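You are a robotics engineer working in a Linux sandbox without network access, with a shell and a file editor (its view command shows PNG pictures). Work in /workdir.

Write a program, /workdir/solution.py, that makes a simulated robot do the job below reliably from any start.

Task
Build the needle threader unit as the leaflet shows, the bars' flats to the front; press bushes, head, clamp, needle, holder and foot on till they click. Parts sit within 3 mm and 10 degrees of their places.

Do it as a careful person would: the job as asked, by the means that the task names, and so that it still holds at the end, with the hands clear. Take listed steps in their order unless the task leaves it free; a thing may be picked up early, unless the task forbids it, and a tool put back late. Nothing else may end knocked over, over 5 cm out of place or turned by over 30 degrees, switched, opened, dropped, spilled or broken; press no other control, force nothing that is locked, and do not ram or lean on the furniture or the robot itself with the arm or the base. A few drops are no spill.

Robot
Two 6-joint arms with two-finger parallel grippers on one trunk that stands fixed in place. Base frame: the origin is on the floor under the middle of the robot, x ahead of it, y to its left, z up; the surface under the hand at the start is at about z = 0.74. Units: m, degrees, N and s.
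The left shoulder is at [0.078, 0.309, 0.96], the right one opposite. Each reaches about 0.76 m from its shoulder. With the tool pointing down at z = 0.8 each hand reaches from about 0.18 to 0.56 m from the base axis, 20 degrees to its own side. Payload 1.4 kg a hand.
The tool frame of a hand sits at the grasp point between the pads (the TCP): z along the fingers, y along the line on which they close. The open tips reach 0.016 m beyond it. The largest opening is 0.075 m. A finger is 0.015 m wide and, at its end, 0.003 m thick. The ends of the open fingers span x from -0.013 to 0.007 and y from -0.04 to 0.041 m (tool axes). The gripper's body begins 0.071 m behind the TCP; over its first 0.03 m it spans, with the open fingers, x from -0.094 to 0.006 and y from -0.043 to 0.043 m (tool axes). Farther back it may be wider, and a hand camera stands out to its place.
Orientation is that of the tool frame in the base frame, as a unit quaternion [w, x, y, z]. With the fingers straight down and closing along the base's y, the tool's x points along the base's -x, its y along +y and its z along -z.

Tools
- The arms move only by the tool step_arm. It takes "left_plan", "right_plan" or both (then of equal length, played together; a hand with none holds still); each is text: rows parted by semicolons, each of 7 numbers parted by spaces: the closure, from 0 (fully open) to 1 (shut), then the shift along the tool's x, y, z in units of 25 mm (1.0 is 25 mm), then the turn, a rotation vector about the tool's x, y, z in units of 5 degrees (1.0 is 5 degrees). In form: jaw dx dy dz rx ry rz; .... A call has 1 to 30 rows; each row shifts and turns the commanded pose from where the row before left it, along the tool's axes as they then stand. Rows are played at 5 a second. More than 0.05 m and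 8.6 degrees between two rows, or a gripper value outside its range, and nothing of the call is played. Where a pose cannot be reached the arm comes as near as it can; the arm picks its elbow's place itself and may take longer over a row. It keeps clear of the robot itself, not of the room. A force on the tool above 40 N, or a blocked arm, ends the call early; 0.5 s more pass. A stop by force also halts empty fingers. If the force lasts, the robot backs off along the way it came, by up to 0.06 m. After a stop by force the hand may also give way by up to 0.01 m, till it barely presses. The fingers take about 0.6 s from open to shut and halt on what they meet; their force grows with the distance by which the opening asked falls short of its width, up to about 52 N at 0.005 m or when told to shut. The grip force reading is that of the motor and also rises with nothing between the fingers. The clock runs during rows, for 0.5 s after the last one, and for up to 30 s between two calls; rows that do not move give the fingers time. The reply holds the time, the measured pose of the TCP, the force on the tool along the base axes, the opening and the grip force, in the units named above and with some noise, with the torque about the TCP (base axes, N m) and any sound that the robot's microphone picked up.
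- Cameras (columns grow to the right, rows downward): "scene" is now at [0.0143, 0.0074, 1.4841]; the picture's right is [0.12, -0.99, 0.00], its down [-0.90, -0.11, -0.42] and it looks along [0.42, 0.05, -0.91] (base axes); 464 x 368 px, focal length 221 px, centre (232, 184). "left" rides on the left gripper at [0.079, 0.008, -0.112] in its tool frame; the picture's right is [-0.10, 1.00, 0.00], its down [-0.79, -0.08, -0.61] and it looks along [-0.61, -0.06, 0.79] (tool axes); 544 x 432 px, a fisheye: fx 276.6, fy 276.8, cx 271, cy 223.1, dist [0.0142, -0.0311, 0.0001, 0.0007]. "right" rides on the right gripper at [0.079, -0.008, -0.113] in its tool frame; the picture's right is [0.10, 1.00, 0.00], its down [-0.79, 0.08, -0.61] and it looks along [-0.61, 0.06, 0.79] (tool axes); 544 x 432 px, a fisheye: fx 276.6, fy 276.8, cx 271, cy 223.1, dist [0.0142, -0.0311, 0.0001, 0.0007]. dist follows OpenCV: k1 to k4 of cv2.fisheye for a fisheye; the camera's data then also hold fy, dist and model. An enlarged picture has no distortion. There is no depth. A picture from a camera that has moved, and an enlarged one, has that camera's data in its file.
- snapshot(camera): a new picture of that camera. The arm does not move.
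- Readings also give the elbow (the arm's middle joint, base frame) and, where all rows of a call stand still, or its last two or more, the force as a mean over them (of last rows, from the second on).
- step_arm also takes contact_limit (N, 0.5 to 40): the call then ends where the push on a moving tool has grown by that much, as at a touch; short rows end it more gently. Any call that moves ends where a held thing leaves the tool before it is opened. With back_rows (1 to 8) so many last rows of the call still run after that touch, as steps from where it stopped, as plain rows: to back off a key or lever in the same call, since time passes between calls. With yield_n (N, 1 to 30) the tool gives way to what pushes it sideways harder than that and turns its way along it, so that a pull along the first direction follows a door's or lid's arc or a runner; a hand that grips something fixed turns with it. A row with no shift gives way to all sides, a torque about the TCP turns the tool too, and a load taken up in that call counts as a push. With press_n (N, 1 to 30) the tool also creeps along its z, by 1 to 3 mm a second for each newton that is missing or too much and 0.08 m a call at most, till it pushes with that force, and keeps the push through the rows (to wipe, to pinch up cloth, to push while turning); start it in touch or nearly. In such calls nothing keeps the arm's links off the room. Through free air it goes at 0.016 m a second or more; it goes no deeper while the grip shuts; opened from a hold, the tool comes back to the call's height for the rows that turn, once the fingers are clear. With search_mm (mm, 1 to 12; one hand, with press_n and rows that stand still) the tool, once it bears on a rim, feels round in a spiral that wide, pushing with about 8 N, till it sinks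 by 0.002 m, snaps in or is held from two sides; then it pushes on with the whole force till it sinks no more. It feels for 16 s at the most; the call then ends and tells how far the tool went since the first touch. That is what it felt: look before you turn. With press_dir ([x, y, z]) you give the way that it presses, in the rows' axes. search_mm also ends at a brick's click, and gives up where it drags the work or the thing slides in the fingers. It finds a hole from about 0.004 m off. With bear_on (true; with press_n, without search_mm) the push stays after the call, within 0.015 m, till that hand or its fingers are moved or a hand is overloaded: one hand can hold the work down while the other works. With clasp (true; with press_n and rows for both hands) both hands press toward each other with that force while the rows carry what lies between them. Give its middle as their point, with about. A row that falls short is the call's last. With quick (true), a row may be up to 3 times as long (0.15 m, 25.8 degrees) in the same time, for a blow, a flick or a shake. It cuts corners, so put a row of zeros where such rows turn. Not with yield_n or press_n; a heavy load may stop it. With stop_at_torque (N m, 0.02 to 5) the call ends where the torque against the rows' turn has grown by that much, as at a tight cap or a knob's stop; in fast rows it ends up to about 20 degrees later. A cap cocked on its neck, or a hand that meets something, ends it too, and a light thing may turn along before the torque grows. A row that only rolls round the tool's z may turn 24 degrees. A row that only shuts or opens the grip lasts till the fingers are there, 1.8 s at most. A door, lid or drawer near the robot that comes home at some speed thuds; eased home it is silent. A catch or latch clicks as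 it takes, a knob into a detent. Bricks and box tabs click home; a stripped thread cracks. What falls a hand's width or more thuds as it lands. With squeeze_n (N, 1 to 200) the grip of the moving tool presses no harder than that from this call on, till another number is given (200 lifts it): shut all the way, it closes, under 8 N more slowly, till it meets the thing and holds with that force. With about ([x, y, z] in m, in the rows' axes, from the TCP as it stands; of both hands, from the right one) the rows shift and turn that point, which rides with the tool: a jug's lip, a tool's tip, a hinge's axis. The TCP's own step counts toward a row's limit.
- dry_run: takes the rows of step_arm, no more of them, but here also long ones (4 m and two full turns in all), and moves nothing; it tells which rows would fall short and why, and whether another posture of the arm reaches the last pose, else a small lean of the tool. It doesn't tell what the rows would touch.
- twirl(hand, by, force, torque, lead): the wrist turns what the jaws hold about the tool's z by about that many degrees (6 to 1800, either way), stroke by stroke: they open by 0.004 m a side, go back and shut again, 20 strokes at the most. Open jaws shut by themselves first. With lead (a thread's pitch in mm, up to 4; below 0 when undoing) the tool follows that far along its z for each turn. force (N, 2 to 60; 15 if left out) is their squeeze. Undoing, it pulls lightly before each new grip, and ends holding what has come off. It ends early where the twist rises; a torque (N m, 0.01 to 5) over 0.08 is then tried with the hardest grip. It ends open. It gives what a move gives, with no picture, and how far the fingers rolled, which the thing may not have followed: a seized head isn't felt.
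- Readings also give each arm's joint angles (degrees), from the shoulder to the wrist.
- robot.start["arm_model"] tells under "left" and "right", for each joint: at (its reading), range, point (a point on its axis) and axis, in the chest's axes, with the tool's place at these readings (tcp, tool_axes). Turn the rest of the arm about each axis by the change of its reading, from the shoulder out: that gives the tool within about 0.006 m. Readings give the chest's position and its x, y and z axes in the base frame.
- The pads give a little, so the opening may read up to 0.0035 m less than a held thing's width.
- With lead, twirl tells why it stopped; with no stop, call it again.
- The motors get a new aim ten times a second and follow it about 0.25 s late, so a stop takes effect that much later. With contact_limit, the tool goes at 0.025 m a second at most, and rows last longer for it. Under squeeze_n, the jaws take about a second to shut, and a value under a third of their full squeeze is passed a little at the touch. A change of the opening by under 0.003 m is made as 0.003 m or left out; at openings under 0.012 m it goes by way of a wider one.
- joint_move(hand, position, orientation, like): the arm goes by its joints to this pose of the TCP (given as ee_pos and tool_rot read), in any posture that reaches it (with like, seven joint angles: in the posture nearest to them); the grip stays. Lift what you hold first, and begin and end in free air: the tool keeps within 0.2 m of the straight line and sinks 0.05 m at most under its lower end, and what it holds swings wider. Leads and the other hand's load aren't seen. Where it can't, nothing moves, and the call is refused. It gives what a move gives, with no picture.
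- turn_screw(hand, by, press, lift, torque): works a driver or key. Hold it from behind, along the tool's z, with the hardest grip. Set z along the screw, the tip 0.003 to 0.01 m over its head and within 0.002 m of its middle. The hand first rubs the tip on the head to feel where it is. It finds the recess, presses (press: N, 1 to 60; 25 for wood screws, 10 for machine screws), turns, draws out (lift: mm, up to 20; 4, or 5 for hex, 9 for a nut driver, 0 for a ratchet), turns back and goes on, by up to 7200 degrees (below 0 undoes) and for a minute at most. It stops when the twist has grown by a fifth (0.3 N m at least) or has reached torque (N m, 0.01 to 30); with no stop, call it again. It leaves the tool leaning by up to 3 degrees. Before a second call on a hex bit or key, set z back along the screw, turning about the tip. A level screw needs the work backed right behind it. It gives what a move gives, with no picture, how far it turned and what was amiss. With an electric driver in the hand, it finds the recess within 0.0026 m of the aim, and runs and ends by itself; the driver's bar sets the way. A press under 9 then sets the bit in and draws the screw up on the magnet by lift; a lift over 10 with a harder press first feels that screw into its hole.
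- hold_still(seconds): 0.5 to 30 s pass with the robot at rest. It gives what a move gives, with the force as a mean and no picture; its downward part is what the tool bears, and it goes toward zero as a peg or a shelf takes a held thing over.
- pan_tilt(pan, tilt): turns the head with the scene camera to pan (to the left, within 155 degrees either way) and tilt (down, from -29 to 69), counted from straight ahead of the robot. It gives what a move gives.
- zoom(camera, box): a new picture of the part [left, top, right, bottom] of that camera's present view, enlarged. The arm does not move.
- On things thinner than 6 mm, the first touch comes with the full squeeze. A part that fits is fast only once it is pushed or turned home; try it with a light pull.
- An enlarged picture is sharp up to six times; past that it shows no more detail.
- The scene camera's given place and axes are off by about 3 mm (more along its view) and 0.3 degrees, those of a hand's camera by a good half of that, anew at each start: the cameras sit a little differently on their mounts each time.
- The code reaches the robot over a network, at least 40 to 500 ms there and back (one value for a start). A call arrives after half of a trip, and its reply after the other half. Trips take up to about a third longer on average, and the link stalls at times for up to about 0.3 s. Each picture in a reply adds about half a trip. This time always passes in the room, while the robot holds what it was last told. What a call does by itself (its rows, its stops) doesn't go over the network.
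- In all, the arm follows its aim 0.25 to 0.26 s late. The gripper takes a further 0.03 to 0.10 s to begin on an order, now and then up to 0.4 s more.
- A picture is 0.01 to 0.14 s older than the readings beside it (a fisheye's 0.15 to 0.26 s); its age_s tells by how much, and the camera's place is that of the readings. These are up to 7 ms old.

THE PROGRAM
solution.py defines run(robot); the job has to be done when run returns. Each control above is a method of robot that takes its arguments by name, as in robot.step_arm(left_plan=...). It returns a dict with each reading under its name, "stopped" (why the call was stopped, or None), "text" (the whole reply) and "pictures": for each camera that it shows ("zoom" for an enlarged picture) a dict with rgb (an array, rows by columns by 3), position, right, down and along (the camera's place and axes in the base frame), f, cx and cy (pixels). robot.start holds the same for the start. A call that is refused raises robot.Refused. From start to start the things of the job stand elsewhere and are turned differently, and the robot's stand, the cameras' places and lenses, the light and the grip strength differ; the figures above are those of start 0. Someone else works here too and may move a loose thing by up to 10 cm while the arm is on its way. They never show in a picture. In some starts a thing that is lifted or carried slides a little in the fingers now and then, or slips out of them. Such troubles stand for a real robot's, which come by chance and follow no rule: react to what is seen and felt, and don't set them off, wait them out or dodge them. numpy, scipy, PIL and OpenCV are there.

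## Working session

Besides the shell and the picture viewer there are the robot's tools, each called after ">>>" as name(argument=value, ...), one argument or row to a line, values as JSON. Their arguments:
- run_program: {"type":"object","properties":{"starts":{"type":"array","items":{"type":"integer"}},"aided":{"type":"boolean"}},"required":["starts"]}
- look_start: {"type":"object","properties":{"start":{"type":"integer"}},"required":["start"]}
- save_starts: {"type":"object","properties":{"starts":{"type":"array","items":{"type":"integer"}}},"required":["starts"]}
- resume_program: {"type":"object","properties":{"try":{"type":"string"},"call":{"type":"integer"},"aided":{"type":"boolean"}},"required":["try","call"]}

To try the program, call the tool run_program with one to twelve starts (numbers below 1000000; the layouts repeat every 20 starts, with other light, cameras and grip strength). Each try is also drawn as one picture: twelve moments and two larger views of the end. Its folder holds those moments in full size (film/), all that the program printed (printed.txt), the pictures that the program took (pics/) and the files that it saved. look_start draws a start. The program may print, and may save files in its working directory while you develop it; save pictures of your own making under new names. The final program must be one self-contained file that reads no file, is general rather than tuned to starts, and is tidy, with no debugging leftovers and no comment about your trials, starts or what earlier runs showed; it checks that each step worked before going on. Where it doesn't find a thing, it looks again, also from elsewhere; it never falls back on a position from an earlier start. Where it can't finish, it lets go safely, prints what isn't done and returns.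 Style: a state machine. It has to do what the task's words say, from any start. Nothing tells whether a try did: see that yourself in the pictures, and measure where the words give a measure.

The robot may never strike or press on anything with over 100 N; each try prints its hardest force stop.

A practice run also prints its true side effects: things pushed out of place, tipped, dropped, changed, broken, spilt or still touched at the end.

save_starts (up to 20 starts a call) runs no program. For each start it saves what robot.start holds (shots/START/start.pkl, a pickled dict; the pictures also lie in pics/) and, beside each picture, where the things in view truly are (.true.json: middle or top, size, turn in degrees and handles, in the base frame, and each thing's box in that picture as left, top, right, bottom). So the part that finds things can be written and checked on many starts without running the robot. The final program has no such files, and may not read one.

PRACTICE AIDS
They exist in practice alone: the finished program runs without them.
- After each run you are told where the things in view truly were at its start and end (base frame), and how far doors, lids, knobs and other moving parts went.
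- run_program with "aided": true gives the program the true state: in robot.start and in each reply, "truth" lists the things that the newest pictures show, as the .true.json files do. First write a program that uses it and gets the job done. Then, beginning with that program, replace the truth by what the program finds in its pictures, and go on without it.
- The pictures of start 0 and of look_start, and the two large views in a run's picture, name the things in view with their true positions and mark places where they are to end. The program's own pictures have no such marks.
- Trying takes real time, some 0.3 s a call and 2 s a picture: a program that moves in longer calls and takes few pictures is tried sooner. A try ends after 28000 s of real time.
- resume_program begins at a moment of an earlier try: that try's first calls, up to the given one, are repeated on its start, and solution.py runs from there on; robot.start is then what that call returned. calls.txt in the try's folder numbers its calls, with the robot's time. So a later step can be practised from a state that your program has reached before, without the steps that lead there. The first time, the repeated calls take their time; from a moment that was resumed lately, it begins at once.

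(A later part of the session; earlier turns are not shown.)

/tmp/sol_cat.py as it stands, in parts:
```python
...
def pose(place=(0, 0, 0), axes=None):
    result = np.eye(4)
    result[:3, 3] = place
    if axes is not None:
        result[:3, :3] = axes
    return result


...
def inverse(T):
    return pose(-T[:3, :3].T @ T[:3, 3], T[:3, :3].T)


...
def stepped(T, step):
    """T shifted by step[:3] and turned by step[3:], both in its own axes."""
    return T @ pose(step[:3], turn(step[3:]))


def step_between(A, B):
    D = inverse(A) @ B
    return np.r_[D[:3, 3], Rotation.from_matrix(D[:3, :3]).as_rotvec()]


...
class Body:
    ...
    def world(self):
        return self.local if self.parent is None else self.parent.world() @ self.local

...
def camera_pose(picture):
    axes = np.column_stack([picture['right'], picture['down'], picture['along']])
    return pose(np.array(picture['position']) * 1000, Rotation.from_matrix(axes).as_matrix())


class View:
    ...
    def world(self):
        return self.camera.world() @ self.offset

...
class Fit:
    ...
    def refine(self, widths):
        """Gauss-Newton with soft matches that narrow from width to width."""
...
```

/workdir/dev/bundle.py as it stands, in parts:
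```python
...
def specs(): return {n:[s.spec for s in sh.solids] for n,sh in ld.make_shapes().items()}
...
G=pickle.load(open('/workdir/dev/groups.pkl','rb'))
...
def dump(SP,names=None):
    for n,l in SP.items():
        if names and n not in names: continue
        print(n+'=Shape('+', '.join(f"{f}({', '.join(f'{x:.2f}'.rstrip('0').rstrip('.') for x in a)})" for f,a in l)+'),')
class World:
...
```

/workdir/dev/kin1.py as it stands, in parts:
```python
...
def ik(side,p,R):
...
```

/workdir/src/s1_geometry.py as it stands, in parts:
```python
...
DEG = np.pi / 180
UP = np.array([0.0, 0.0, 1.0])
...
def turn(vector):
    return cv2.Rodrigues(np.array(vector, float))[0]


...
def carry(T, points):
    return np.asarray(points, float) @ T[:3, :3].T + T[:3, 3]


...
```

View /tmp/a.png

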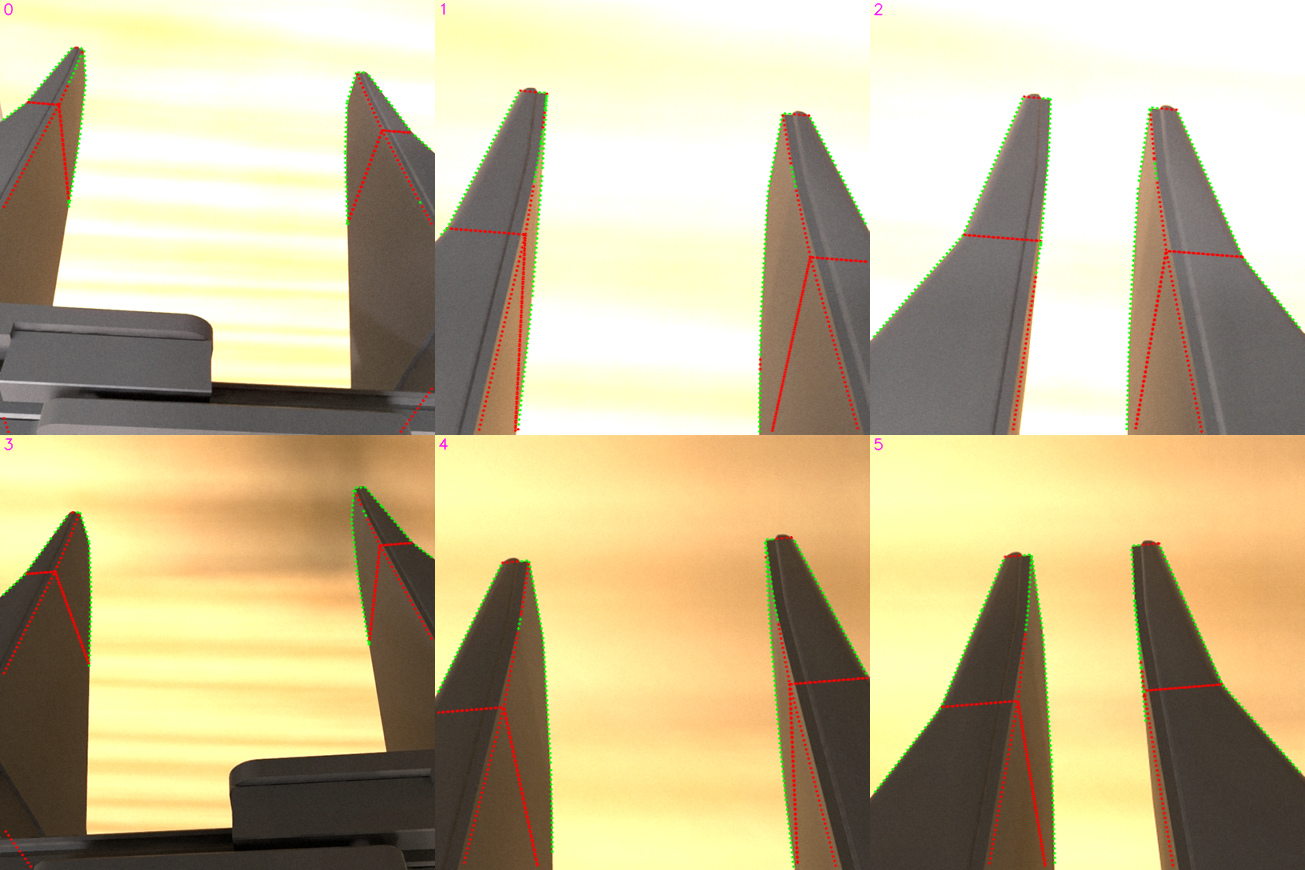

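```bash
cd /workdir; export OMP_NUM_THREADS=1; cat > /tmp/t9.py <<'EOF'
import sys; sys.path.insert(0,'/workdir/dev')
from bundle import *
import kin1
W=World(specs())
def mount(s):
    A=np.array([[-0.098*s,0.995,0],[-0.786,-0.0775*s,-0.613],[-0.6097,-0.06*s,0.790]]).T
    return pose((79.06,7.55*s,-112.2),Rotation.from_matrix(A).as_matrix())
E=[((-0.68,-1.66,0.84),(-0.03,0.04,0.01)),((5.13,2.36,-3.9),(0.04,0.12,0.04)),((-1.68,0.64,-0.54),(-0.09,0.04,0.12)),((0.07,0.16,2.3),(-0.01,-0.18,0.1))]
out=[]
for (rng,s),(dp,dr) in zip(((range(0,10),-1),(range(20,29),1),(range(29,39),-1),(range(49,58),1)),E):
    M=mount(s); Mt=stepped(M,np.r_[0,0,0,np.array(dr)*DEG]); Mt[:3,3]+=np.array(dp)+[0,0,0.7]
    print('arm',s)
    for i in rng:
        tool,vs,B=W.groups[i]; F=Fit(vs,B,B,[tool]); F.priors=[tool.prior]; F.refine([1.5,1,1])
        Tt=vs[0].world()@inverse(Mt); Tr=camera_pose(G[i]['pics'][0][1])@inverse(M)
        qt=kin1.ik(s,Tt[:3,3]/1000,Tt[:3,:3]); qr=kin1.ik(s,Tr[:3,3]/1000,Tr[:3,:3]); d=step_between(Tr,Tt)
        print(i,np.round(qr/DEG).astype(int),'dq',(qt-qr)/DEG if qt is not None else None,'dp',(Tt-Tr)[:3,3].round(1),'tool dp',d[:3].round(1),'rot',(d[3:]/DEG).round(1))
EOF
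python3 /tmp/t9.py
```

```text
arm -1
0 [28 49 68 63 90 27] dq [-0.51  1.01 -1.65  1.72 -0.25 -1.22] dp [ 0.8 -4.   0. ] tool dp [-0.7 -4.  -0. ] rot [ 0.3  1.1 -0.7]
1 [ 19  27 119  10  97  19] dq [-0.45  0.54 -0.94  1.32 -1.05 -1.41] dp [-0.4 -1.2 -0.9] tool dp [ 0.7 -1.3  0.6] rot [-0.5  1.2 -1.1]
2 [ 52   0 143   3 125  40] dq [-0.89  0.53  0.11 -0.26 -0.92 -2.51] dp [ 1.2 -4.3 -3.8] tool dp [ 2.  -4.4  3.4] rot [ 0.1  0.8 -2.1]
3 [ 28  -1 147 -10 111  21] dq [-0.76  0.57 -0.43  0.59 -1.26 -1.76] dp [ 0.2 -2.3 -2.8] tool dp [ 1.9 -2.3  2.1] rot [-0.4  1.1 -1.5]
4 [ 27  19  85  39 108  21] dq [-0.28  0.86 -1.2   1.56 -0.85 -1.46] dp [-0.7 -1.4 -2.6] tool dp [ 2.2 -1.3  1.5] rot [-0.2  1.4 -1.6]
5 [ -1  12 119  33  53 -65] dq [-0.    0.45 -0.78  1.22 -0.72 -0.87] dp [-0.4  1.7  1. ] tool dp [-1.8  1.   0.2] rot [-0.9 -0.4 -0.3]
6 [ 17   3 136  10  55 -44] dq [-0.5   0.38 -0.62  1.44 -0.52 -1.45] dp [-0.2 -2.3 -0.6] tool dp [ 2.  -0.5 -1.2] rot [-0.7  0.3 -0.4]
7 [  4  20  85  45  55 -45] dq [-0.07  0.85 -1.41  1.86 -0.69 -1.  ] dp [-0.9  0.8 -0.1] tool dp [-0.1  1.1  0.2] rot [-1.2  0.2 -0.2]
8 [ 29  17  99  23  68 -24] dq [-0.45  0.59 -0.6   1.45 -0.68 -1.55] dp [-0.4 -3.3 -3.4] tool dp [ 4.5 -1.3  0.2] rot [-0.9  0.9 -0.7]
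9 [ 49  35  71  50 115  43] dq [-0.53  0.61 -0.15  0.69 -0.58 -1.72] dp [ 0.5 -5.2 -5.3] tool dp [ 2.6 -5.2  4.6] rot [ 0.6  1.2 -1.8]
arm 1
20 [-2 51 67 62 90 -1] dq [ 0.47  3.87 -6.72  6.01  0.3  -1.77] dp [0.4 1.3 0.7] tool dp [-0.4  1.3 -0.7] rot [ 0.2  3.2 -2.3]
21 [ 2 49 75 45 90  1] dq [ 0.03  3.36 -5.85  5.73  0.26 -1.96] dp [-0.3 -2.1 -1.3] tool dp [ 0.6 -2.1  1.2] rot [ 0.3  3.2 -2. ]
22 [ -7  12 158 -36  87  -5] dq [ 0.72  2.38 -2.88  3.54  0.61 -1.5 ] dp [ 2.2  0.9 -9. ] tool dp [4.9 1.1 7.8] rot [-0.2  3.1 -1.8]
23 [ -3  15 115   9  88  -2] dq [ 0.21  2.66 -3.34  3.98  0.29 -1.75] dp [ 0.8 -0.6 -7.4] tool dp [ 4.3 -0.6  6.2] rot [-0.   3.3 -1.8]
24 [ 18  36 102  50 134 103] dq [-0.73  1.72 -2.93  2.91  0.51 -3.17] dp [ 1.1 -5.5  1.4] tool dp [-5.   0.3  3. ] rot [ 1.6 -0.7 -3.8]
25 [ 20  48  76  56 131  93] dq [-0.66  2.38 -4.14  4.    0.47 -2.84] dp [ 0.1 -6.8 -0.1] tool dp [-4.8 -2.   4.3] rot [ 2.1 -0.5 -3.8]
26 [ -3  21 100  41 128  63] dq [ 0.3   2.46 -3.15  3.53  0.13 -1.93] dp [-0.8  1.3 -3.5] tool dp [ 3.4 -0.4  1.7] rot [ 1.8  0.9 -3.9]
27 [-24  29  85  47  84 -21] dq [ 1.1   2.72 -3.68  4.06  0.47 -1.01] dp [ 1.3  6.3 -4. ] tool dp [0.4 6.4 4. ] rot [-1.   3.  -1.7]
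28 [-34  13 136  -4  70 -26] dq [ 1.82  2.22 -2.25  2.73  1.12 -0.19] dp [ 3.7  7.4 -7.7] tool dp [2.2 7.7 8.1] rot [-1.3  2.8 -0.7]
arm -1
29 [17 48 68 62 90 18] dq [-0.35 -0.23  0.46 -0.41 -1.13 -0.47] dp [-0.3  0.2 -0.1] tool dp [0.3 0.2 0.1] rot [-1.1  0.2 -0.1]
30 [24 41 90 48 90 23] dq [-0.68 -0.16  0.51 -0.59 -0.99 -0.57] dp [ 0.6 -2.  -0.7] tool dp [-0.6 -2.   0.7] rot [-1.   0.2  0.1]
31 [ 13  20 130   6  94  13] dq [-0.46 -0.27  0.1  -0.02 -1.56 -0.78] dp [-0.2  1.1  1.1] tool dp [-0.3  1.2 -1.1] rot [-1.4  0.1 -0.4]
32 [ 20  16 164 -45 104  13] dq [-0.79 -0.2   0.05 -0.12 -1.58 -1.15] dp [ 0.7 -0.1  0.5] tool dp [-0.8 -0.1  0.1] rot [-1.   0.1 -0.5]
33 [ 22  15 111  18 103  17] dq [-0.63  0.02 -0.27  0.41 -1.29 -0.91] dp [ 0.3 -1.7  0.2] tool dp [-0.4 -1.7  0. ] rot [-0.8  0.5 -0.5]
34 [-10  23 128  23  53 -77] dq [-0.49 -0.53  0.32 -0.35 -1.47 -0.59] dp [1.7 1.1 3.5] tool dp [-3.4 -1.2 -1.8] rot [ 0.4 -1.5 -0.5]
35 [  8  14 148  -5  52 -54] dq [-0.71 -0.55  0.23 -0.09 -1.13 -0.8 ] dp [ 1.3 -0.6  3.2] tool dp [-2.1 -1.3 -2.4] rot [ 0.1 -1.1 -0.5]
36 [ -2  21 103  33  52 -55] dq [-0.45 -0.51  0.28 -0.02 -1.35 -0.77] dp [-0.4  0.1  3.8] tool dp [-2.5  0.5 -2.8] rot [-0.3 -1.2 -0.6]
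37 [ 24  16 121   7  64 -28] dq [-0.54 -0.31  0.33 -0.02 -1.03 -0.96] dp [-0.3 -1.9  1.1] tool dp [ 0.5 -0.6 -2.1] rot [-0.5 -0.5 -0.6]
38 [ 47  27 101  28 112  41] dq [-0.52  0.25  0.36 -0.34 -1.   -0.84] dp [-0.  -2.3 -3.8] tool dp [ 2.1 -2.3  3.2] rot [-0.3  0.8 -0.5]
arm 1
49 [-18  50  67  61  90 -18] dq [ 0.87 -0.08  0.36  0.05  1.36 -3.46] dp [-0.7  0.4 -0.2] tool dp [0.7 0.4 0.2] rot [ 1.2  0.7 -4.3]
50 [-14  45  79  44  87 -14] dq [ 0.88  0.17 -0.24  0.53  1.52 -3.39] dp [-0.5  0.1 -0.1] tool dp [ 0.5  0.1 -0. ] rot [ 1.2  0.8 -4.2]
51 [-37  20 149 -29  64 -28] dq [ 1.4  -0.37  0.76 -0.56  2.34 -2.87] dp [-1.   0.5 -1.2] tool dp [1.6 0.5 0.1] rot [ 1.1  1.  -3.9]
52 [-24  19 113  10  74 -19] dq [ 0.72 -0.21  0.06  0.59  1.73 -3.52] dp [-1.6 -1.4 -0.6] tool dp [ 1.6 -1.4 -0.6] rot [ 1.  1. -4.]
53 [ -3  26 122  19 132  73] dq [ 0.81 -0.06 -0.44  1.57  1.09 -2.94] dp [-4.2  1.7  2.7] tool dp [-0.1 -3.8 -3.6] rot [ 0.5 -0.8 -4.3]
54 [  4  36 101  29 128  71] dq [ 0.63  0.12 -0.68  1.44  1.13 -3.2 ] dp [-3.6  0.7  2.6] tool dp [-0.3 -3.2 -3.2] rot [ 0.6 -0.8 -4.2]
55 [-23  22 103  25 118  41] dq [ 0.9  -0.32  0.34  0.78  1.43 -3.36] dp [-5.2  3.4  0.6] tool dp [ 3.3 -3.8 -3.7] rot [ 1.  -0.4 -4.4]
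56 [-39  44  64  56  78 -37] dq [ 0.87 -0.62  1.48 -0.49  1.68 -3.51] dp [-1.6  1.6 -2.1] tool dp [2.2 1.6 1.4] rot [ 0.8  1.3 -4.3]
57 [-52  29 114  10  60 -44] dq [ 0.94 -0.56  1.31 -0.78  1.91 -3.25] dp [-1.4  1.8 -2.8] tool dp [2.8 1.8 1.2] rot [ 0.8  1.3 -4. ]
```

```bash
cd /workdir; export OMP_NUM_THREADS=1; cat >> src/s1_geometry.py <<'EOF'


# ---------------------------------------------------------------- arm kinematics (side: +1 left, -1 right)

JOINT_RANGE = np.array([[-148, 173], [-88, 118], [38, 175], [-88, 88], [2, 178], [-118, 118]]) * DEG
UPPER_ARM, FOREARM, FOREARM_BEND = 264.0, np.hypot(245, 60), np.arctan2(60, 245)


def about(axis, angle):
    return turn(np.eye(3)[axis] * angle)


def tool_axes(yaw, lean):
    """Fingers down, then leaning forward by lean, then swung about the vertical by yaw (degrees)."""
    return about(2, yaw * DEG) @ about(1, np.pi - lean * DEG)


def joint_frames(side, q):
    """The point and the axis of each joint, and the tool's pose."""
    swing = about(2, q[0])
    out, across = swing[:, 0], swing[:, 1]
    elbow_angle, wrist_angle = q[1] + q[2] - FOREARM_BEND, q[1] + q[2] + q[3] - np.pi / 2
    base = np.array([60.0, 300 * side, 960])
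    shoulder = base + 20 * out
    elbow = shoulder + UPPER_ARM * (np.sin(q[1]) * out + np.cos(q[1]) * UP)
    wrist = elbow + FOREARM * (np.sin(elbow_angle) * out + np.cos(elbow_angle) * UP)
    link = swing @ about(1, wrist_angle)
    centre = wrist + 74 * link[:, 0]
    axes = link @ about(2, np.pi / 2 - q[4]) @ about(0, q[5]) @ about(1, np.pi / 2)
    return (np.array([base, shoulder, elbow, wrist, centre, centre]), np.array([UP, across, across, across, -link[:, 2], axes[:, 2]]),
            pose(centre + axes @ [44, 0, 166.3], axes))


def forward(side, q):
    return joint_frames(side, q)[2]


def jacobian(side, q):
    """Shift and turn of the tool, in base axes, for each joint's turn."""
    points, axes, tool = joint_frames(side, q)
    return np.r_[np.cross(axes, tool[:3, 3] - points).T, axes.T]


def joints(side, T):
    """The joint angles for a tool pose, or None where the arm is too short."""
    centre = carry(T, [-44, 0, -166.3]) - [60, 300 * side, 960]
    swing = np.arctan2(centre[1], centre[0])
    M = about(2, -swing) @ T[:3, :3] @ about(1, -np.pi / 2)
    wrist_angle = np.arctan2(-M[2, 0], M[0, 0])
    out, up = np.hypot(*centre[:2]) - 20 - 74 * np.cos(wrist_angle), centre[2] + 74 * np.sin(wrist_angle)
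    cosine = (out ** 2 + up ** 2 - UPPER_ARM ** 2 - FOREARM ** 2) / (2 * UPPER_ARM * FOREARM)
    if abs(cosine) > 1:
        return None
    bend = np.arccos(cosine)
    shoulder = np.arctan2(out, up) - np.arctan2(FOREARM * np.sin(bend), UPPER_ARM + FOREARM * cosine)
    elbow = bend + FOREARM_BEND
    return np.array([swing, shoulder, elbow, wrist_angle - shoulder - elbow + np.pi / 2, np.arccos(M[1, 0]), np.arctan2(-M[1, 2], M[1, 1])])


def joint_margin(side, T):
    """How far, in degrees, the joints stay from their stops at this pose."""
    q = joints(side, T)
    return -99.0 if q is None else min((q - JOINT_RANGE[:, 0]).min(), (JOINT_RANGE[:, 1] - q).min()) / DEG
EOF
cat >> /tmp/t9.py <<'EOF'
        out.append((len(out) and 0,s,rng[0],qr,Tr,d))
pickle.dump(out,open('/workdir/dev/errs.pkl','wb'))
EOF
python3 /tmp/t9.py >/dev/null; cat > /tmp/t10.py <<'EOF'
import sys; sys.path.insert(0,'/workdir/dev')
from ld import *
import kin1
out=pickle.load(open('/workdir/dev/errs.pkl','rb'))
q=out[3][3]; print(forward(-1,q)-out[3][4], joints(-1,out[3][4])-q, tool_axes(20,30)-__import__('lib0').ori(20,30))
def feats(s,q,T,mode):
    P,A,_=joint_frames(s,q); J=jacobian(s,q); R=T[:3,:3].T; Jt=np.r_[R@J[:3],R@J[3:]]
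    com=carry(T,[-44,0,-110]); g=np.array([np.cross(com-p,-UP)@a for p,a in zip(P,A)])/300
    g2=np.array([np.cross((P[2]+P[3])/2-p,-UP)@a for p,a in zip(P[:3],A[:3])])/300
    cols=[Jt*1.5*DEG,np.diag([8,8,8,3*DEG,3*DEG,3*DEG])]
    if mode>0: cols+=[(Jt*g)[:,1:]*1*DEG,(Jt[:,:3]*g2)[:,1:]*0.5*DEG]
    if mode>1: cols+=[np.r_[R,0*R]*1]
    return np.concatenate(cols,1)
for mode in (0,1,2):
  for r0 in (0,20,29,49):
    D=[o for o in out if o[2]==r0]; F=[feats(o[1],o[3],o[4],mode) for o in D]; w=1/np.array([.4,.4,.4,.15*DEG,.15*DEG,.15*DEG]); res=[]
    for k in range(len(D)):
        A=np.concatenate([f*w[:,None] for j,f in enumerate(F) if j!=k]); b=np.concatenate([o[5]*w for j,o in enumerate(D) if j!=k])
        x=np.linalg.solve(A.T@A+np.eye(A.shape[1]),A.T@b); res.append(D[k][5]-F[k]@x)
    print(mode,r0,'LOO rms',np.sqrt(np.mean(np.square(res),0))*[1,1,1,57,57,57],x.round(1) if mode==1 else '')
# stiffness
A=[];b=[]
for n in (0,20,40):
    for t,c,m,F,q,qc in pickle.load(open(f'/workdir/runs/012_start{n}/log.pkl','rb')):
        if F is None: continue
        q=np.array(q)*DEG; J=jacobian(-1,q); J[:3]/=1000; A.append(np.c_[np.linalg.inv(J.T)[:3]*(np.array(qc)*DEG-q),np.eye(3)]); b.append(F)
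    A_=np.concatenate(A);b_=np.concatenate(b)
x=np.linalg.lstsq(A_,b_,rcond=None)[0]; print(x,np.std(A_@x-b_),np.std(b_))
EOF
python3 /tmp/t10.py
```

```text
[[ 0. -0.  0.  0.]
 [ 0.  0.  0.  0.]
 [-0.  0.  0.  0.]
 [ 0.  0.  0.  0.]] [0. 0. 0. 0. 0. 0.] [[-0. -0.  0.]
 [-0.  0.  0.]
 [-0.  0. -0.]]
0 0 LOO rms [1.74 1.34 1.32 0.31 0.22 0.17] 
0 20 LOO rms [3.36 3.06 2.48 0.14 0.12 0.17] 
0 29 LOO rms [1.32 1.31 1.38 0.24 0.24 0.18] 
0 49 LOO rms [1.42 1.06 1.21 0.2  0.12 0.09] 
1 0 LOO rms [1.62 1.37 1.51 0.28 0.18 0.17] [-0.2  0.6 -0.8  0.8 -0.4 -0.2 -0.3 -0.1  0.  -0.  -0.1 -0.4 -0.2  1.  -0.2  1.5 -0.  -0.5 -0.3]
1 20 LOO rms [1.97 2.95 1.86 0.32 0.4  0.17] [-0.   2.9 -2.3  2.1  0.3 -0.2 -0.7  0.3 -0.2 -0.1  0.  -0.6 -1.   1.5 -1.4  0.5 -0.  -1.9 -0.3]
1 29 LOO rms [1.33 1.09 1.24 0.2  0.2  0.19] [-0.4 -0.8  0.1  0.  -0.9 -0.1 -0.  -0.   0.1  0.  -0.  -0.2  0.6 -0.1  1.5  0.7  0.   0.6 -0.2]
1 49 LOO rms [1.63 1.24 1.03 0.17 0.1  0.1 ] [ 0.5 -0.8  0.2  0.2  0.8 -0.5 -0.  -0.3  0.   0.1  0.  -0.9  0.6 -0.1  1.6  1.3 -0.   0.4 -0.6]
2 0 LOO rms [1.26 0.89 1.16 0.21 0.19 0.21] 
2 20 LOO rms [1.11 1.52 0.96 0.19 0.14 0.16] 
2 29 LOO rms [1.19 1.05 1.3  0.2  0.22 0.2 ] 
2 49 LOO rms [1.02 0.87 0.82 0.09 0.11 0.11] 
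[-10.71 -20.66 -14.96  -3.76  13.48 -12.89   0.11   0.09   0.08] 0.30906612197398203 0.8886523963829851
```

```bash
cd /workdir; ls; wc -l src/*.py dev/*.py; cat src/s1_geometry.py
```

```text
dev
pics
runs
shots
solution.py
src
start0
  114 src/s1_geometry.py
  158 src/s2_shapes.py
   46 src/s3_model.py
  228 src/s4_vision.py
  101 dev/bundle.py
   28 dev/kin0.py
   30 dev/kin1.py
   38 dev/ld.py
   39 dev/lib0.py
   12 dev/mont.py
   21 dev/plot.py
   10 dev/show.py
  825 total
import numpy as np
import cv2
from scipy.spatial.transform import Rotation

DEG = np.pi / 180
UP = np.array([0.0, 0.0, 1.0])


# ---------------------------------------------------------------- poses (mm, radians)

def pose(place=(0, 0, 0), axes=None):
    result = np.eye(4)
    result[:3, 3] = place
    if axes is not None:
        result[:3, :3] = axes
    return result


def turn(vector):
    return cv2.Rodrigues(np.array(vector, float))[0]


def inverse(T):
    return pose(-T[:3, :3].T @ T[:3, 3], T[:3, :3].T)


def carry(T, points):
    return np.asarray(points, float) @ T[:3, :3].T + T[:3, 3]


def stepped(T, step):
    """T shifted by step[:3] and turned by step[3:], both in its own axes."""
    return T @ pose(step[:3], turn(step[3:]))


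def step_between(A, B):
    D = inverse(A) @ B
    return np.r_[D[:3, 3], Rotation.from_matrix(D[:3, :3]).as_rotvec()]


def raised(T, height):
    return pose(UP * height) @ T


def unit(v):
    return v / np.maximum(np.linalg.norm(v, axis=-1, keepdims=True), 1e-9)


def spread(shift, degrees):
    """Covariance of a pose from the standard deviations of its shift and its turn."""
    return np.diag(np.r_[np.ones(3) * shift, np.ones(3) * degrees * DEG] ** 2)


# ---------------------------------------------------------------- arm kinematics (side: +1 left, -1 right)

JOINT_RANGE = np.array([[-148, 173], [-88, 118], [38, 175], [-88, 88], [2, 178], [-118, 118]]) * DEG
UPPER_ARM, FOREARM, FOREARM_BEND = 264.0, np.hypot(245, 60), np.arctan2(60, 245)


def about(axis, angle):
    return turn(np.eye(3)[axis] * angle)


def tool_axes(yaw, lean):
    """Fingers down, then leaning forward by lean, then swung about the vertical by yaw (degrees)."""
    return about(2, yaw * DEG) @ about(1, np.pi - lean * DEG)


def joint_frames(side, q):
    """The point and the axis of each joint, and the tool's pose."""
    swing = about(2, q[0])
    out, across = swing[:, 0], swing[:, 1]
    elbow_angle, wrist_angle = q[1] + q[2] - FOREARM_BEND, q[1] + q[2] + q[3] - np.pi / 2
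    base = np.array([60.0, 300 * side, 960])
    shoulder = base + 20 * out
    elbow = shoulder + UPPER_ARM * (np.sin(q[1]) * out + np.cos(q[1]) * UP)
    wrist = elbow + FOREARM * (np.sin(elbow_angle) * out + np.cos(elbow_angle) * UP)
    link = swing @ about(1, wrist_angle)
    centre = wrist + 74 * link[:, 0]
    axes = link @ about(2, np.pi / 2 - q[4]) @ about(0, q[5]) @ about(1, np.pi / 2)
    return (np.array([base, shoulder, elbow, wrist, centre, centre]), np.array([UP, across, across, across, -link[:, 2], axes[:, 2]]),
            pose(centre + axes @ [44, 0, 166.3], axes))


def forward(side, q):
    return joint_frames(side, q)[2]


def jacobian(side, q):
    """Shift and turn of the tool, in base axes, for each joint's turn."""
    points, axes, tool = joint_frames(side, q)
    return np.r_[np.cross(axes, tool[:3, 3] - points).T, axes.T]


def joints(side, T):
    """The joint angles for a tool pose, or None where the arm is too short."""
    centre = carry(T, [-44, 0, -166.3]) - [60, 300 * side, 960]
    swing = np.arctan2(centre[1], centre[0])
    M = about(2, -swing) @ T[:3, :3] @ about(1, -np.pi / 2)
    wrist_angle = np.arctan2(-M[2, 0], M[0, 0])
    out, up = np.hypot(*centre[:2]) - 20 - 74 * np.cos(wrist_angle), centre[2] + 74 * np.sin(wrist_angle)
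    cosine = (out ** 2 + up ** 2 - UPPER_ARM ** 2 - FOREARM ** 2) / (2 * UPPER_ARM * FOREARM)
    if abs(cosine) > 1:
        return None
    bend = np.arccos(cosine)
    shoulder = np.arctan2(out, up) - np.arctan2(FOREARM * np.sin(bend), UPPER_ARM + FOREARM * cosine)
    elbow = bend + FOREARM_BEND
    return np.array([swing, shoulder, elbow, wrist_angle - shoulder - elbow + np.pi / 2, np.arccos(M[1, 0]), np.arctan2(-M[1, 2], M[1, 1])])


def joint_margin(side, T):
    """How far, in degrees, the joints stay from their stops at this pose."""
    q = joints(side, T)
    return -99.0 if q is None else min((q - JOINT_RANGE[:, 0]).min(), (JOINT_RANGE[:, 1] - q).min()) / DEG
```

```bash
cd /workdir; cat src/s2_shapes.py src/s3_model.py
```

```text
# ---------------------------------------------------------------- shapes

class Solid:
    """A convex body lofted through rings of points: its bounding planes and its edges.

    An edge is a row of two ends, the normals of its two faces, how far it lies under the
    surface, and a wire radius. A hollow one is the mouth of a hole and hides nothing.
    """

    def __init__(self, rings, hollow=False):
        rings = np.array(rings, float)
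        after = np.roll(rings, -1, axis=1)
        sides = unit(np.cross(after[1:] - rings[:-1], rings[1:] - after[:-1]))
        self.centre = rings.mean((0, 1))
        if np.sum(sides * (rings[:-1] - self.centre)) * (-1 if hollow else 1) < 0:
            sides = -sides
        axis = rings[-1].mean(0) - rings[0].mean(0)
        caps = [unit(np.cross(r - r.mean(0), a - r.mean(0)).sum(0)) for r, a in zip(rings[[0, -1]], after[[0, -1]])]
        caps = [np.tile(c * np.sign(c @ axis) * s, (rings.shape[1], 1)) for c, s in zip(caps, (-1, 1))]
        faces = np.concatenate([[caps[0]], sides, [caps[1]]])
        sunk = (rings[-1, 0, 2] - rings[..., 2:]) * hollow
        edges = np.concatenate([rings, after, faces[:-1], faces[1:], sunk, 0 * sunk], axis=2)
        if hollow:
            self.edges, self.planes = edges[1:].reshape(-1, 14), None
        else:
            upright = np.concatenate([rings[:-1], rings[1:], np.roll(sides, 1, axis=1), sides, sunk[1:], sunk[1:]], axis=2)
            self.edges = np.concatenate([edges, upright]).reshape(-1, 14)
            normals = np.concatenate([sides.reshape(-1, 3), caps[0][:1], caps[1][:1]])
            self.planes = np.c_[normals, (rings.reshape(-1, 3) @ normals.T).max(0)]
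        self.points = rings.reshape(-1, 3)


class Wire:
    """A round wire along a path; only its outline shows."""

    def __init__(self, path, thickness):
        count = len(path) - 1
        self.points, self.planes = path, None
        self.edges = np.concatenate([np.c_[path[:-1], path[1:], np.zeros((count, 7)), np.full(count, side * thickness / 2)]
                                     for side in (-1, 1)])


def circle(x, y, diameter, sides=24, flat=None):
    """A polygon; with flat, its front is cut off at that distance from the middle."""
    angles = np.arange(sides) * 2 * np.pi / sides
    if flat is not None:
        angles = np.linspace(-1, 1, sides) * np.arccos(-2 * flat / diameter)
    return np.c_[x + diameter / 2 * np.cos(angles), y + diameter / 2 * np.sin(angles)]


def oblong(x0, x1, y0, y1, radius):
    corners = (x1 - radius, y1 - radius), (x0 + radius, y1 - radius), (x0 + radius, y0 + radius), (x1 - radius, y0 + radius)
    count = 5 if radius > 1.2 else 2
    return np.concatenate([np.array(c) + radius * np.c_[np.cos(a), np.sin(a)] for k, c in enumerate(corners)
                           for a in [(k + np.linspace(0, 1, count)) * np.pi / 2]])


def ring_at(outline, z, inset=0.0):
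    along = unit(np.roll(outline, -1, axis=0) - outline)
    inward = np.c_[-along[:, 1], along[:, 0]]
    before = np.roll(inward, 1, axis=0)
    outline = outline + inset * (inward + before) / (1 + np.sum(inward * before, axis=1, keepdims=True))
    return np.c_[outline, np.full(len(outline), z)]


def prism(outline, z0, z1, under=0.0, over=0.0):
    """An upright prism with bevels of those widths under and over it."""
    foot = [ring_at(outline, z0, under), ring_at(outline, z0 + under)] if under else [ring_at(outline, z0)]
    head = [ring_at(outline, z1 - over), ring_at(outline, z1, over)] if over else [ring_at(outline, z1)]
    return Solid(foot + head)


def rod(x, y, diameter, z0, z1, under=0.0, over=0.0, sides=24, flat=None):
    return prism(circle(x, y, diameter, sides, flat), z0, z1, under, over)


def box(x0, x1, y0, y1, z0, z1, radius=0.1, under=0.0, over=0.0):
    return prism(oblong(x0, x1, y0, y1, radius), z0, z1, under, over)


def hole(x, y, diameter, z, bevel, sides=24, flat=None):
    outline = circle(x, y, diameter, sides, flat)
    return Solid([ring_at(outline, z - bevel - 1), ring_at(outline, z - bevel), ring_at(outline, z, -bevel)], hollow=True)


def pin(x, z, diameter, y0, y1):
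    """A rod that lies along y."""
    outline = circle(x, z, diameter)
    return Solid([ring_at(outline, y)[:, [0, 2, 1]] for y in (y0, y1)])


def beam(x0, y0, z0, x1, y1, z1, width, height):
    """A bar of oblong section between two points."""
    ends = np.array([[x0, y0, z0], [x1, y1, z1]], float)
    side = unit(np.cross(UP, ends[1] - ends[0]))
    top = unit(np.cross(ends[1] - ends[0], side))
    return Solid([[end + a * width / 2 * side + b * height / 2 * top for a, b in ((1, 1), (-1, 1), (-1, -1), (1, -1))] for end in ends])


def coil(diameter, thickness, z0, z1, turns, phase):
    t = np.linspace(0, 1, 24 * round(abs(turns)))
    angles = 2 * np.pi * (turns * t + phase)
    return Wire(np.c_[diameter / 2 * np.cos(angles), diameter / 2 * np.sin(angles), z0 + (z1 - z0) * t], thickness)


class Shape:
    """Solids that move as one, with their edges cut into short pieces."""

    def __init__(self, *solids):
        self.solids = solids
        self.blocking = [s for s in solids if s.planes is not None]
        self.points = np.concatenate([s.points for s in solids])
        edges = np.concatenate([s.edges for s in solids])
        counts = np.ceil(np.linalg.norm(edges[:, 3:6] - edges[:, :3], axis=1) / 5).astype(int)
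        self.source = np.repeat(np.arange(len(edges)), counts)
        self.share = 1 / counts[self.source]
        self.begin = (np.arange(len(self.source)) - np.repeat(np.cumsum(counts) - counts, counts)) * self.share
        self.edges = edges[self.source]
        span = self.edges[:, 3:6] - self.edges[:, :3]
        self.edges[:, :3] += span * self.begin[:, None]
        self.edges[:, 3:6] = span * self.share[:, None]
        self.crease = np.sum(self.edges[:, 6:9] * self.edges[:, 9:12], axis=1) < np.cos(35 * DEG)
        self.low = np.array([s.points.min(0) for s in self.blocking]).reshape(-1, 3)
        self.high = np.array([s.points.max(0) for s in self.blocking]).reshape(-1, 3)

    def hides(self, points, eye):
        """Which of the points this shape hides from the eye (all in its own axes)."""
        hidden = np.zeros(len(points), bool)
        rays = eye - points
        slopes = 1 / np.where(np.abs(rays) < 1e-9, 1e-9, rays)
        a, b = (self.low[:, None] - points) * slopes, (self.high[:, None] - points) * slopes
        near = np.maximum(np.minimum(a, b).max(2), 0) < np.minimum(np.maximum(a, b).min(2), 1)
        for solid, which in zip(self.blocking, near):
            which = np.flatnonzero(which & ~hidden)
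            if len(which):
                rate = rays[which] @ solid.planes[:, :3].T
                reach = (solid.planes[:, 3] - 0.06 - points[which] @ solid.planes[:, :3].T) / np.where(rate == 0, 1e-9, rate)
                hidden[which] = np.where(rate < 0, reach, 0).max(1) < np.where(rate >= 0, reach, 1).min(1)
        return hidden


class Body:
    """Something with a pose in its parent's axes: a part, a hand, a finger, a camera."""

    def __init__(self, name, local, parent=None, shape=None, weight=1.0):
        self.name, self.local, self.parent, self.shape, self.weight = name, local, parent, shape, weight
        self.cov = None

    def world(self):
        return self.local if self.parent is None else self.parent.world() @ self.local

    def rides_on(self, other):
        return self is other or (self.parent is not None and self.parent.rides_on(other))

    def attach(self, parent, cov):
        self.local, self.parent, self.cov = inverse(parent.world()) @ self.world(), parent, cov


# ---------------------------------------------------------------- the kit (mm; x to the rear, y to the left, z up)

def make_shapes():
    return dict(
        mat=Shape(box(-174, 120, -306, 296, -3, 0.2)),
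        frame=Shape(box(-55, 55, -75, 75, 0.2, 14, 6, 0, 1),
                    box(-21, 34, -32, 42, 14.2, 26, 4, 0, 0.5), box(-21, 34, -32, 42, 26, 35, 4, 0, 0.5),
                    box(31, 42, -32, 42, 14.2, 96, 1, 0, 0.8), box(12, 31, 36, 42, 35, 86.5, 0.5),
                    box(-21, 40, -32, 42, 86.5, 96, 4, 0, 0.8), rod(-8, 32, 4, 96, 130, 0, 0.8),
                    hole(-2, -12, 11.8, 96, 1, 12), hole(17, -12, 11.8, 96, 1, 12), hole(-8, 16, 5.5, 96, 1, 12),
                    hole(-2, -12, 7.75, 35, 1.1, 12, 2.7), hole(17, -12, 7.75, 35, 1.1, 12, 2.7), hole(-8, 16, 5.5, 35, 1, 12, 1.95),
                    rod(24, 12, 6.8, 96, 96.7), rod(24, 34, 6.8, 96, 96.7)),
        stands=Shape(rod(0, -135, 11, 0.2, 8.2), rod(0, -200, 13, 0.2, 8.2), rod(0, -265, 11, 0.2, 8.2), rod(70, 200, 10.5, 0.2, 8.2), rod(0, 225, 9, 0.2, 8.2),
                     rod(-60, -135, 11, 0.2, 8.2), rod(-60, -200, 13, 0.2, 8.2), rod(-60, -265, 13, 0.2, 8.2), rod(-60, 135, 9.2, 0.2, 8.2),
                     rod(0, 135, 9.2, 0.2, 8.2), rod(0, 151, 9, 0.2, 8.2), box(-4, 4, 161, 169, 0.2, 8.2), box(-64, -56, 143, 149, 0.2, 9),
                     box(57, 83, 122, 148, 0.2, 24.2, 3, 0, 0.9), box(57, 83, -148, -122, 0.2, 24.2, 3, 0, 0.9), box(57, 83, -213, -187, 0.2, 24.2, 3, 0, 0.9),
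                     box(-129, -111, -144, -126, 0.2, 8.2, 3, 0, 0.8),
                     box(-133, -107, 122, 148, 0.2, 12.2, 3, 0, 0.8), hole(-120, 135, 12.5, 12.2, 0.9, 12),
                     box(-133, -107, 172, 198, 0.2, 12.2, 3, 0, 0.8), hole(-120, 185, 12.5, 12.2, 0.9, 12)),
        bush=Shape(rod(0, 0, 11.1, 0, 9, 0.6), rod(0, 0, 16, 9, 17, 0.4, 0.4), hole(0, 0, 7.35, 17, 1.25)),
        shaft=Shape(rod(0, 0, 4.8, 0, 109, 0.5, 0.3, 12, 1.6), rod(0, 0, 3.5, 109, 117.6, 0, 0.5, 12, 1.1)),
        needle_bar=Shape(rod(0, 0, 7, 0, 122, 0.6, 0.4, 12, 2.4), rod(0, 0, 5.2, 122, 130.5, 0, 0.6, 12, 1.7)),
        presser_bar=Shape(rod(0, 0, 7, 0, 156, 0.6, 0.4, 12, 2.4), rod(0, 0, 5.2, 156, 164.5, 0, 0.6, 12, 1.7)),
        oil_ring=Shape(rod(0, 0, 14, 0, 7, 0.6, 0.7), hole(0, 0, 7.5, 7, 0.8)),
        presser_collar=Shape(rod(0, 0, 14, 0, 8, 0.4, 0.4), hole(0, 0, 7.4, 8, 0.8)),
        stop_collar=Shape(rod(0, 0, 11, 0, 8, 0.4, 0.4), hole(0, 0, 5.2, 8, 0.8)),
        presser_spring=Shape(coil(11.3, 1.2, 0.6, 33.4, 9.5, 0.5)),
        return_spring=Shape(coil(8.85, 0.9, 0.5, 21.5, 7.5, 0.5)),
        lever=Shape(box(-6.3, 6.3, -6.5, 21.5, 0, 8, 6, 0.4, 0.5), box(-6, 6, 20.5, 36, 0, 9.8, 1.3, 1, 1), hole(0, 0, 5.55, 8, 0.6, 12), hole(0, 16, 5, 8, 0.6, 12)),
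        head=Shape(rod(0, 0, 8.8, 0, 11.9, 0.3, 0.3), box(-3.4, 2.9, 3.6, 15, 0.9, 12, 0.8, 0.7, 0.7), box(-1.3, 1.4, -13.2, -4, 1.4, 8.2),
                   beam(-0.6, -12, 4.6, 12.8, -19.8, 4.6, 2.6, 6.4), box(7.5, 13.4, -22.4, -17.7, 8, 11.8), box(-4.4, -2.6, -12.3, -7.1, 5, 10.8)),
        clamp=Shape(box(-5, 5, -6.5, 6.5, 0, 9, 1.3, 0.3, 0.3), box(-5, 5, -6.5, 6.5, 9, 17.9, 1.3, 0, 0.3), hole(0, 0, 2.4, 17.9, 1.6, 8),
                    pin(0, 12.9, 4, -13.4, -6.5), pin(0, 12.9, 7.1, -18.5, -13.4)),
        needle=Shape(rod(0, 0, 2, 0, 12.7, 0.2, 0.3), rod(0, 0, 1, 12.7, 37.7, 0, 0.4)),
        holder=Shape(box(-6, 6, -6, 6, 0, 9, 1, 0.4, 0), box(-12.9, 5.9, -6, 6, 9, 14, 0.7, 0.4, 0.5), rod(-7.5, 0, 6, 14, 19.5, 0, 0.6, 12, 2),
                     box(5.8, 9.5, -2, 2, 4, 13, 0.5, 0.4, 0.4)),
        foot=Shape(box(-5.5, 5.5, -5.9, 5.9, 0, 7, 1), box(-6.7, 10.7, -7.8, 7.8, 7, 8.7), box(-15.9, -6.6, 2.5, 7.8, 7, 8.7), box(-15.9, -6.6, -7.8, -2.5, 7, 8.7),
                   beam(-15.5, 5.15, 8, -21.1, 5.15, 4.8, 5.2, 2), beam(-15.5, -5.15, 8, -21.1, -5.15, 4.8, 5.2, 2)),
    )


HOMES = dict(shaft=(70, 135, 0.2), needle_bar=(70, -135, 0.2), presser_bar=(70, -200, 0.2), oil_ring=(0, -135, 8.2), presser_collar=(0, -265, 8.2),
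             stop_collar=(0, 225, 8.2), lever=(0, 135, 8.2), holder=(-60, -200, 8.2), foot=(-60, -265, 8.2), clamp=(-60, -135, 8.2), head=(-60, 135, 8.2),
             needle=(-120, -135, 0.2), presser_spring=(0, -200, 8.2), return_spring=(70, 200, 8.2))
```

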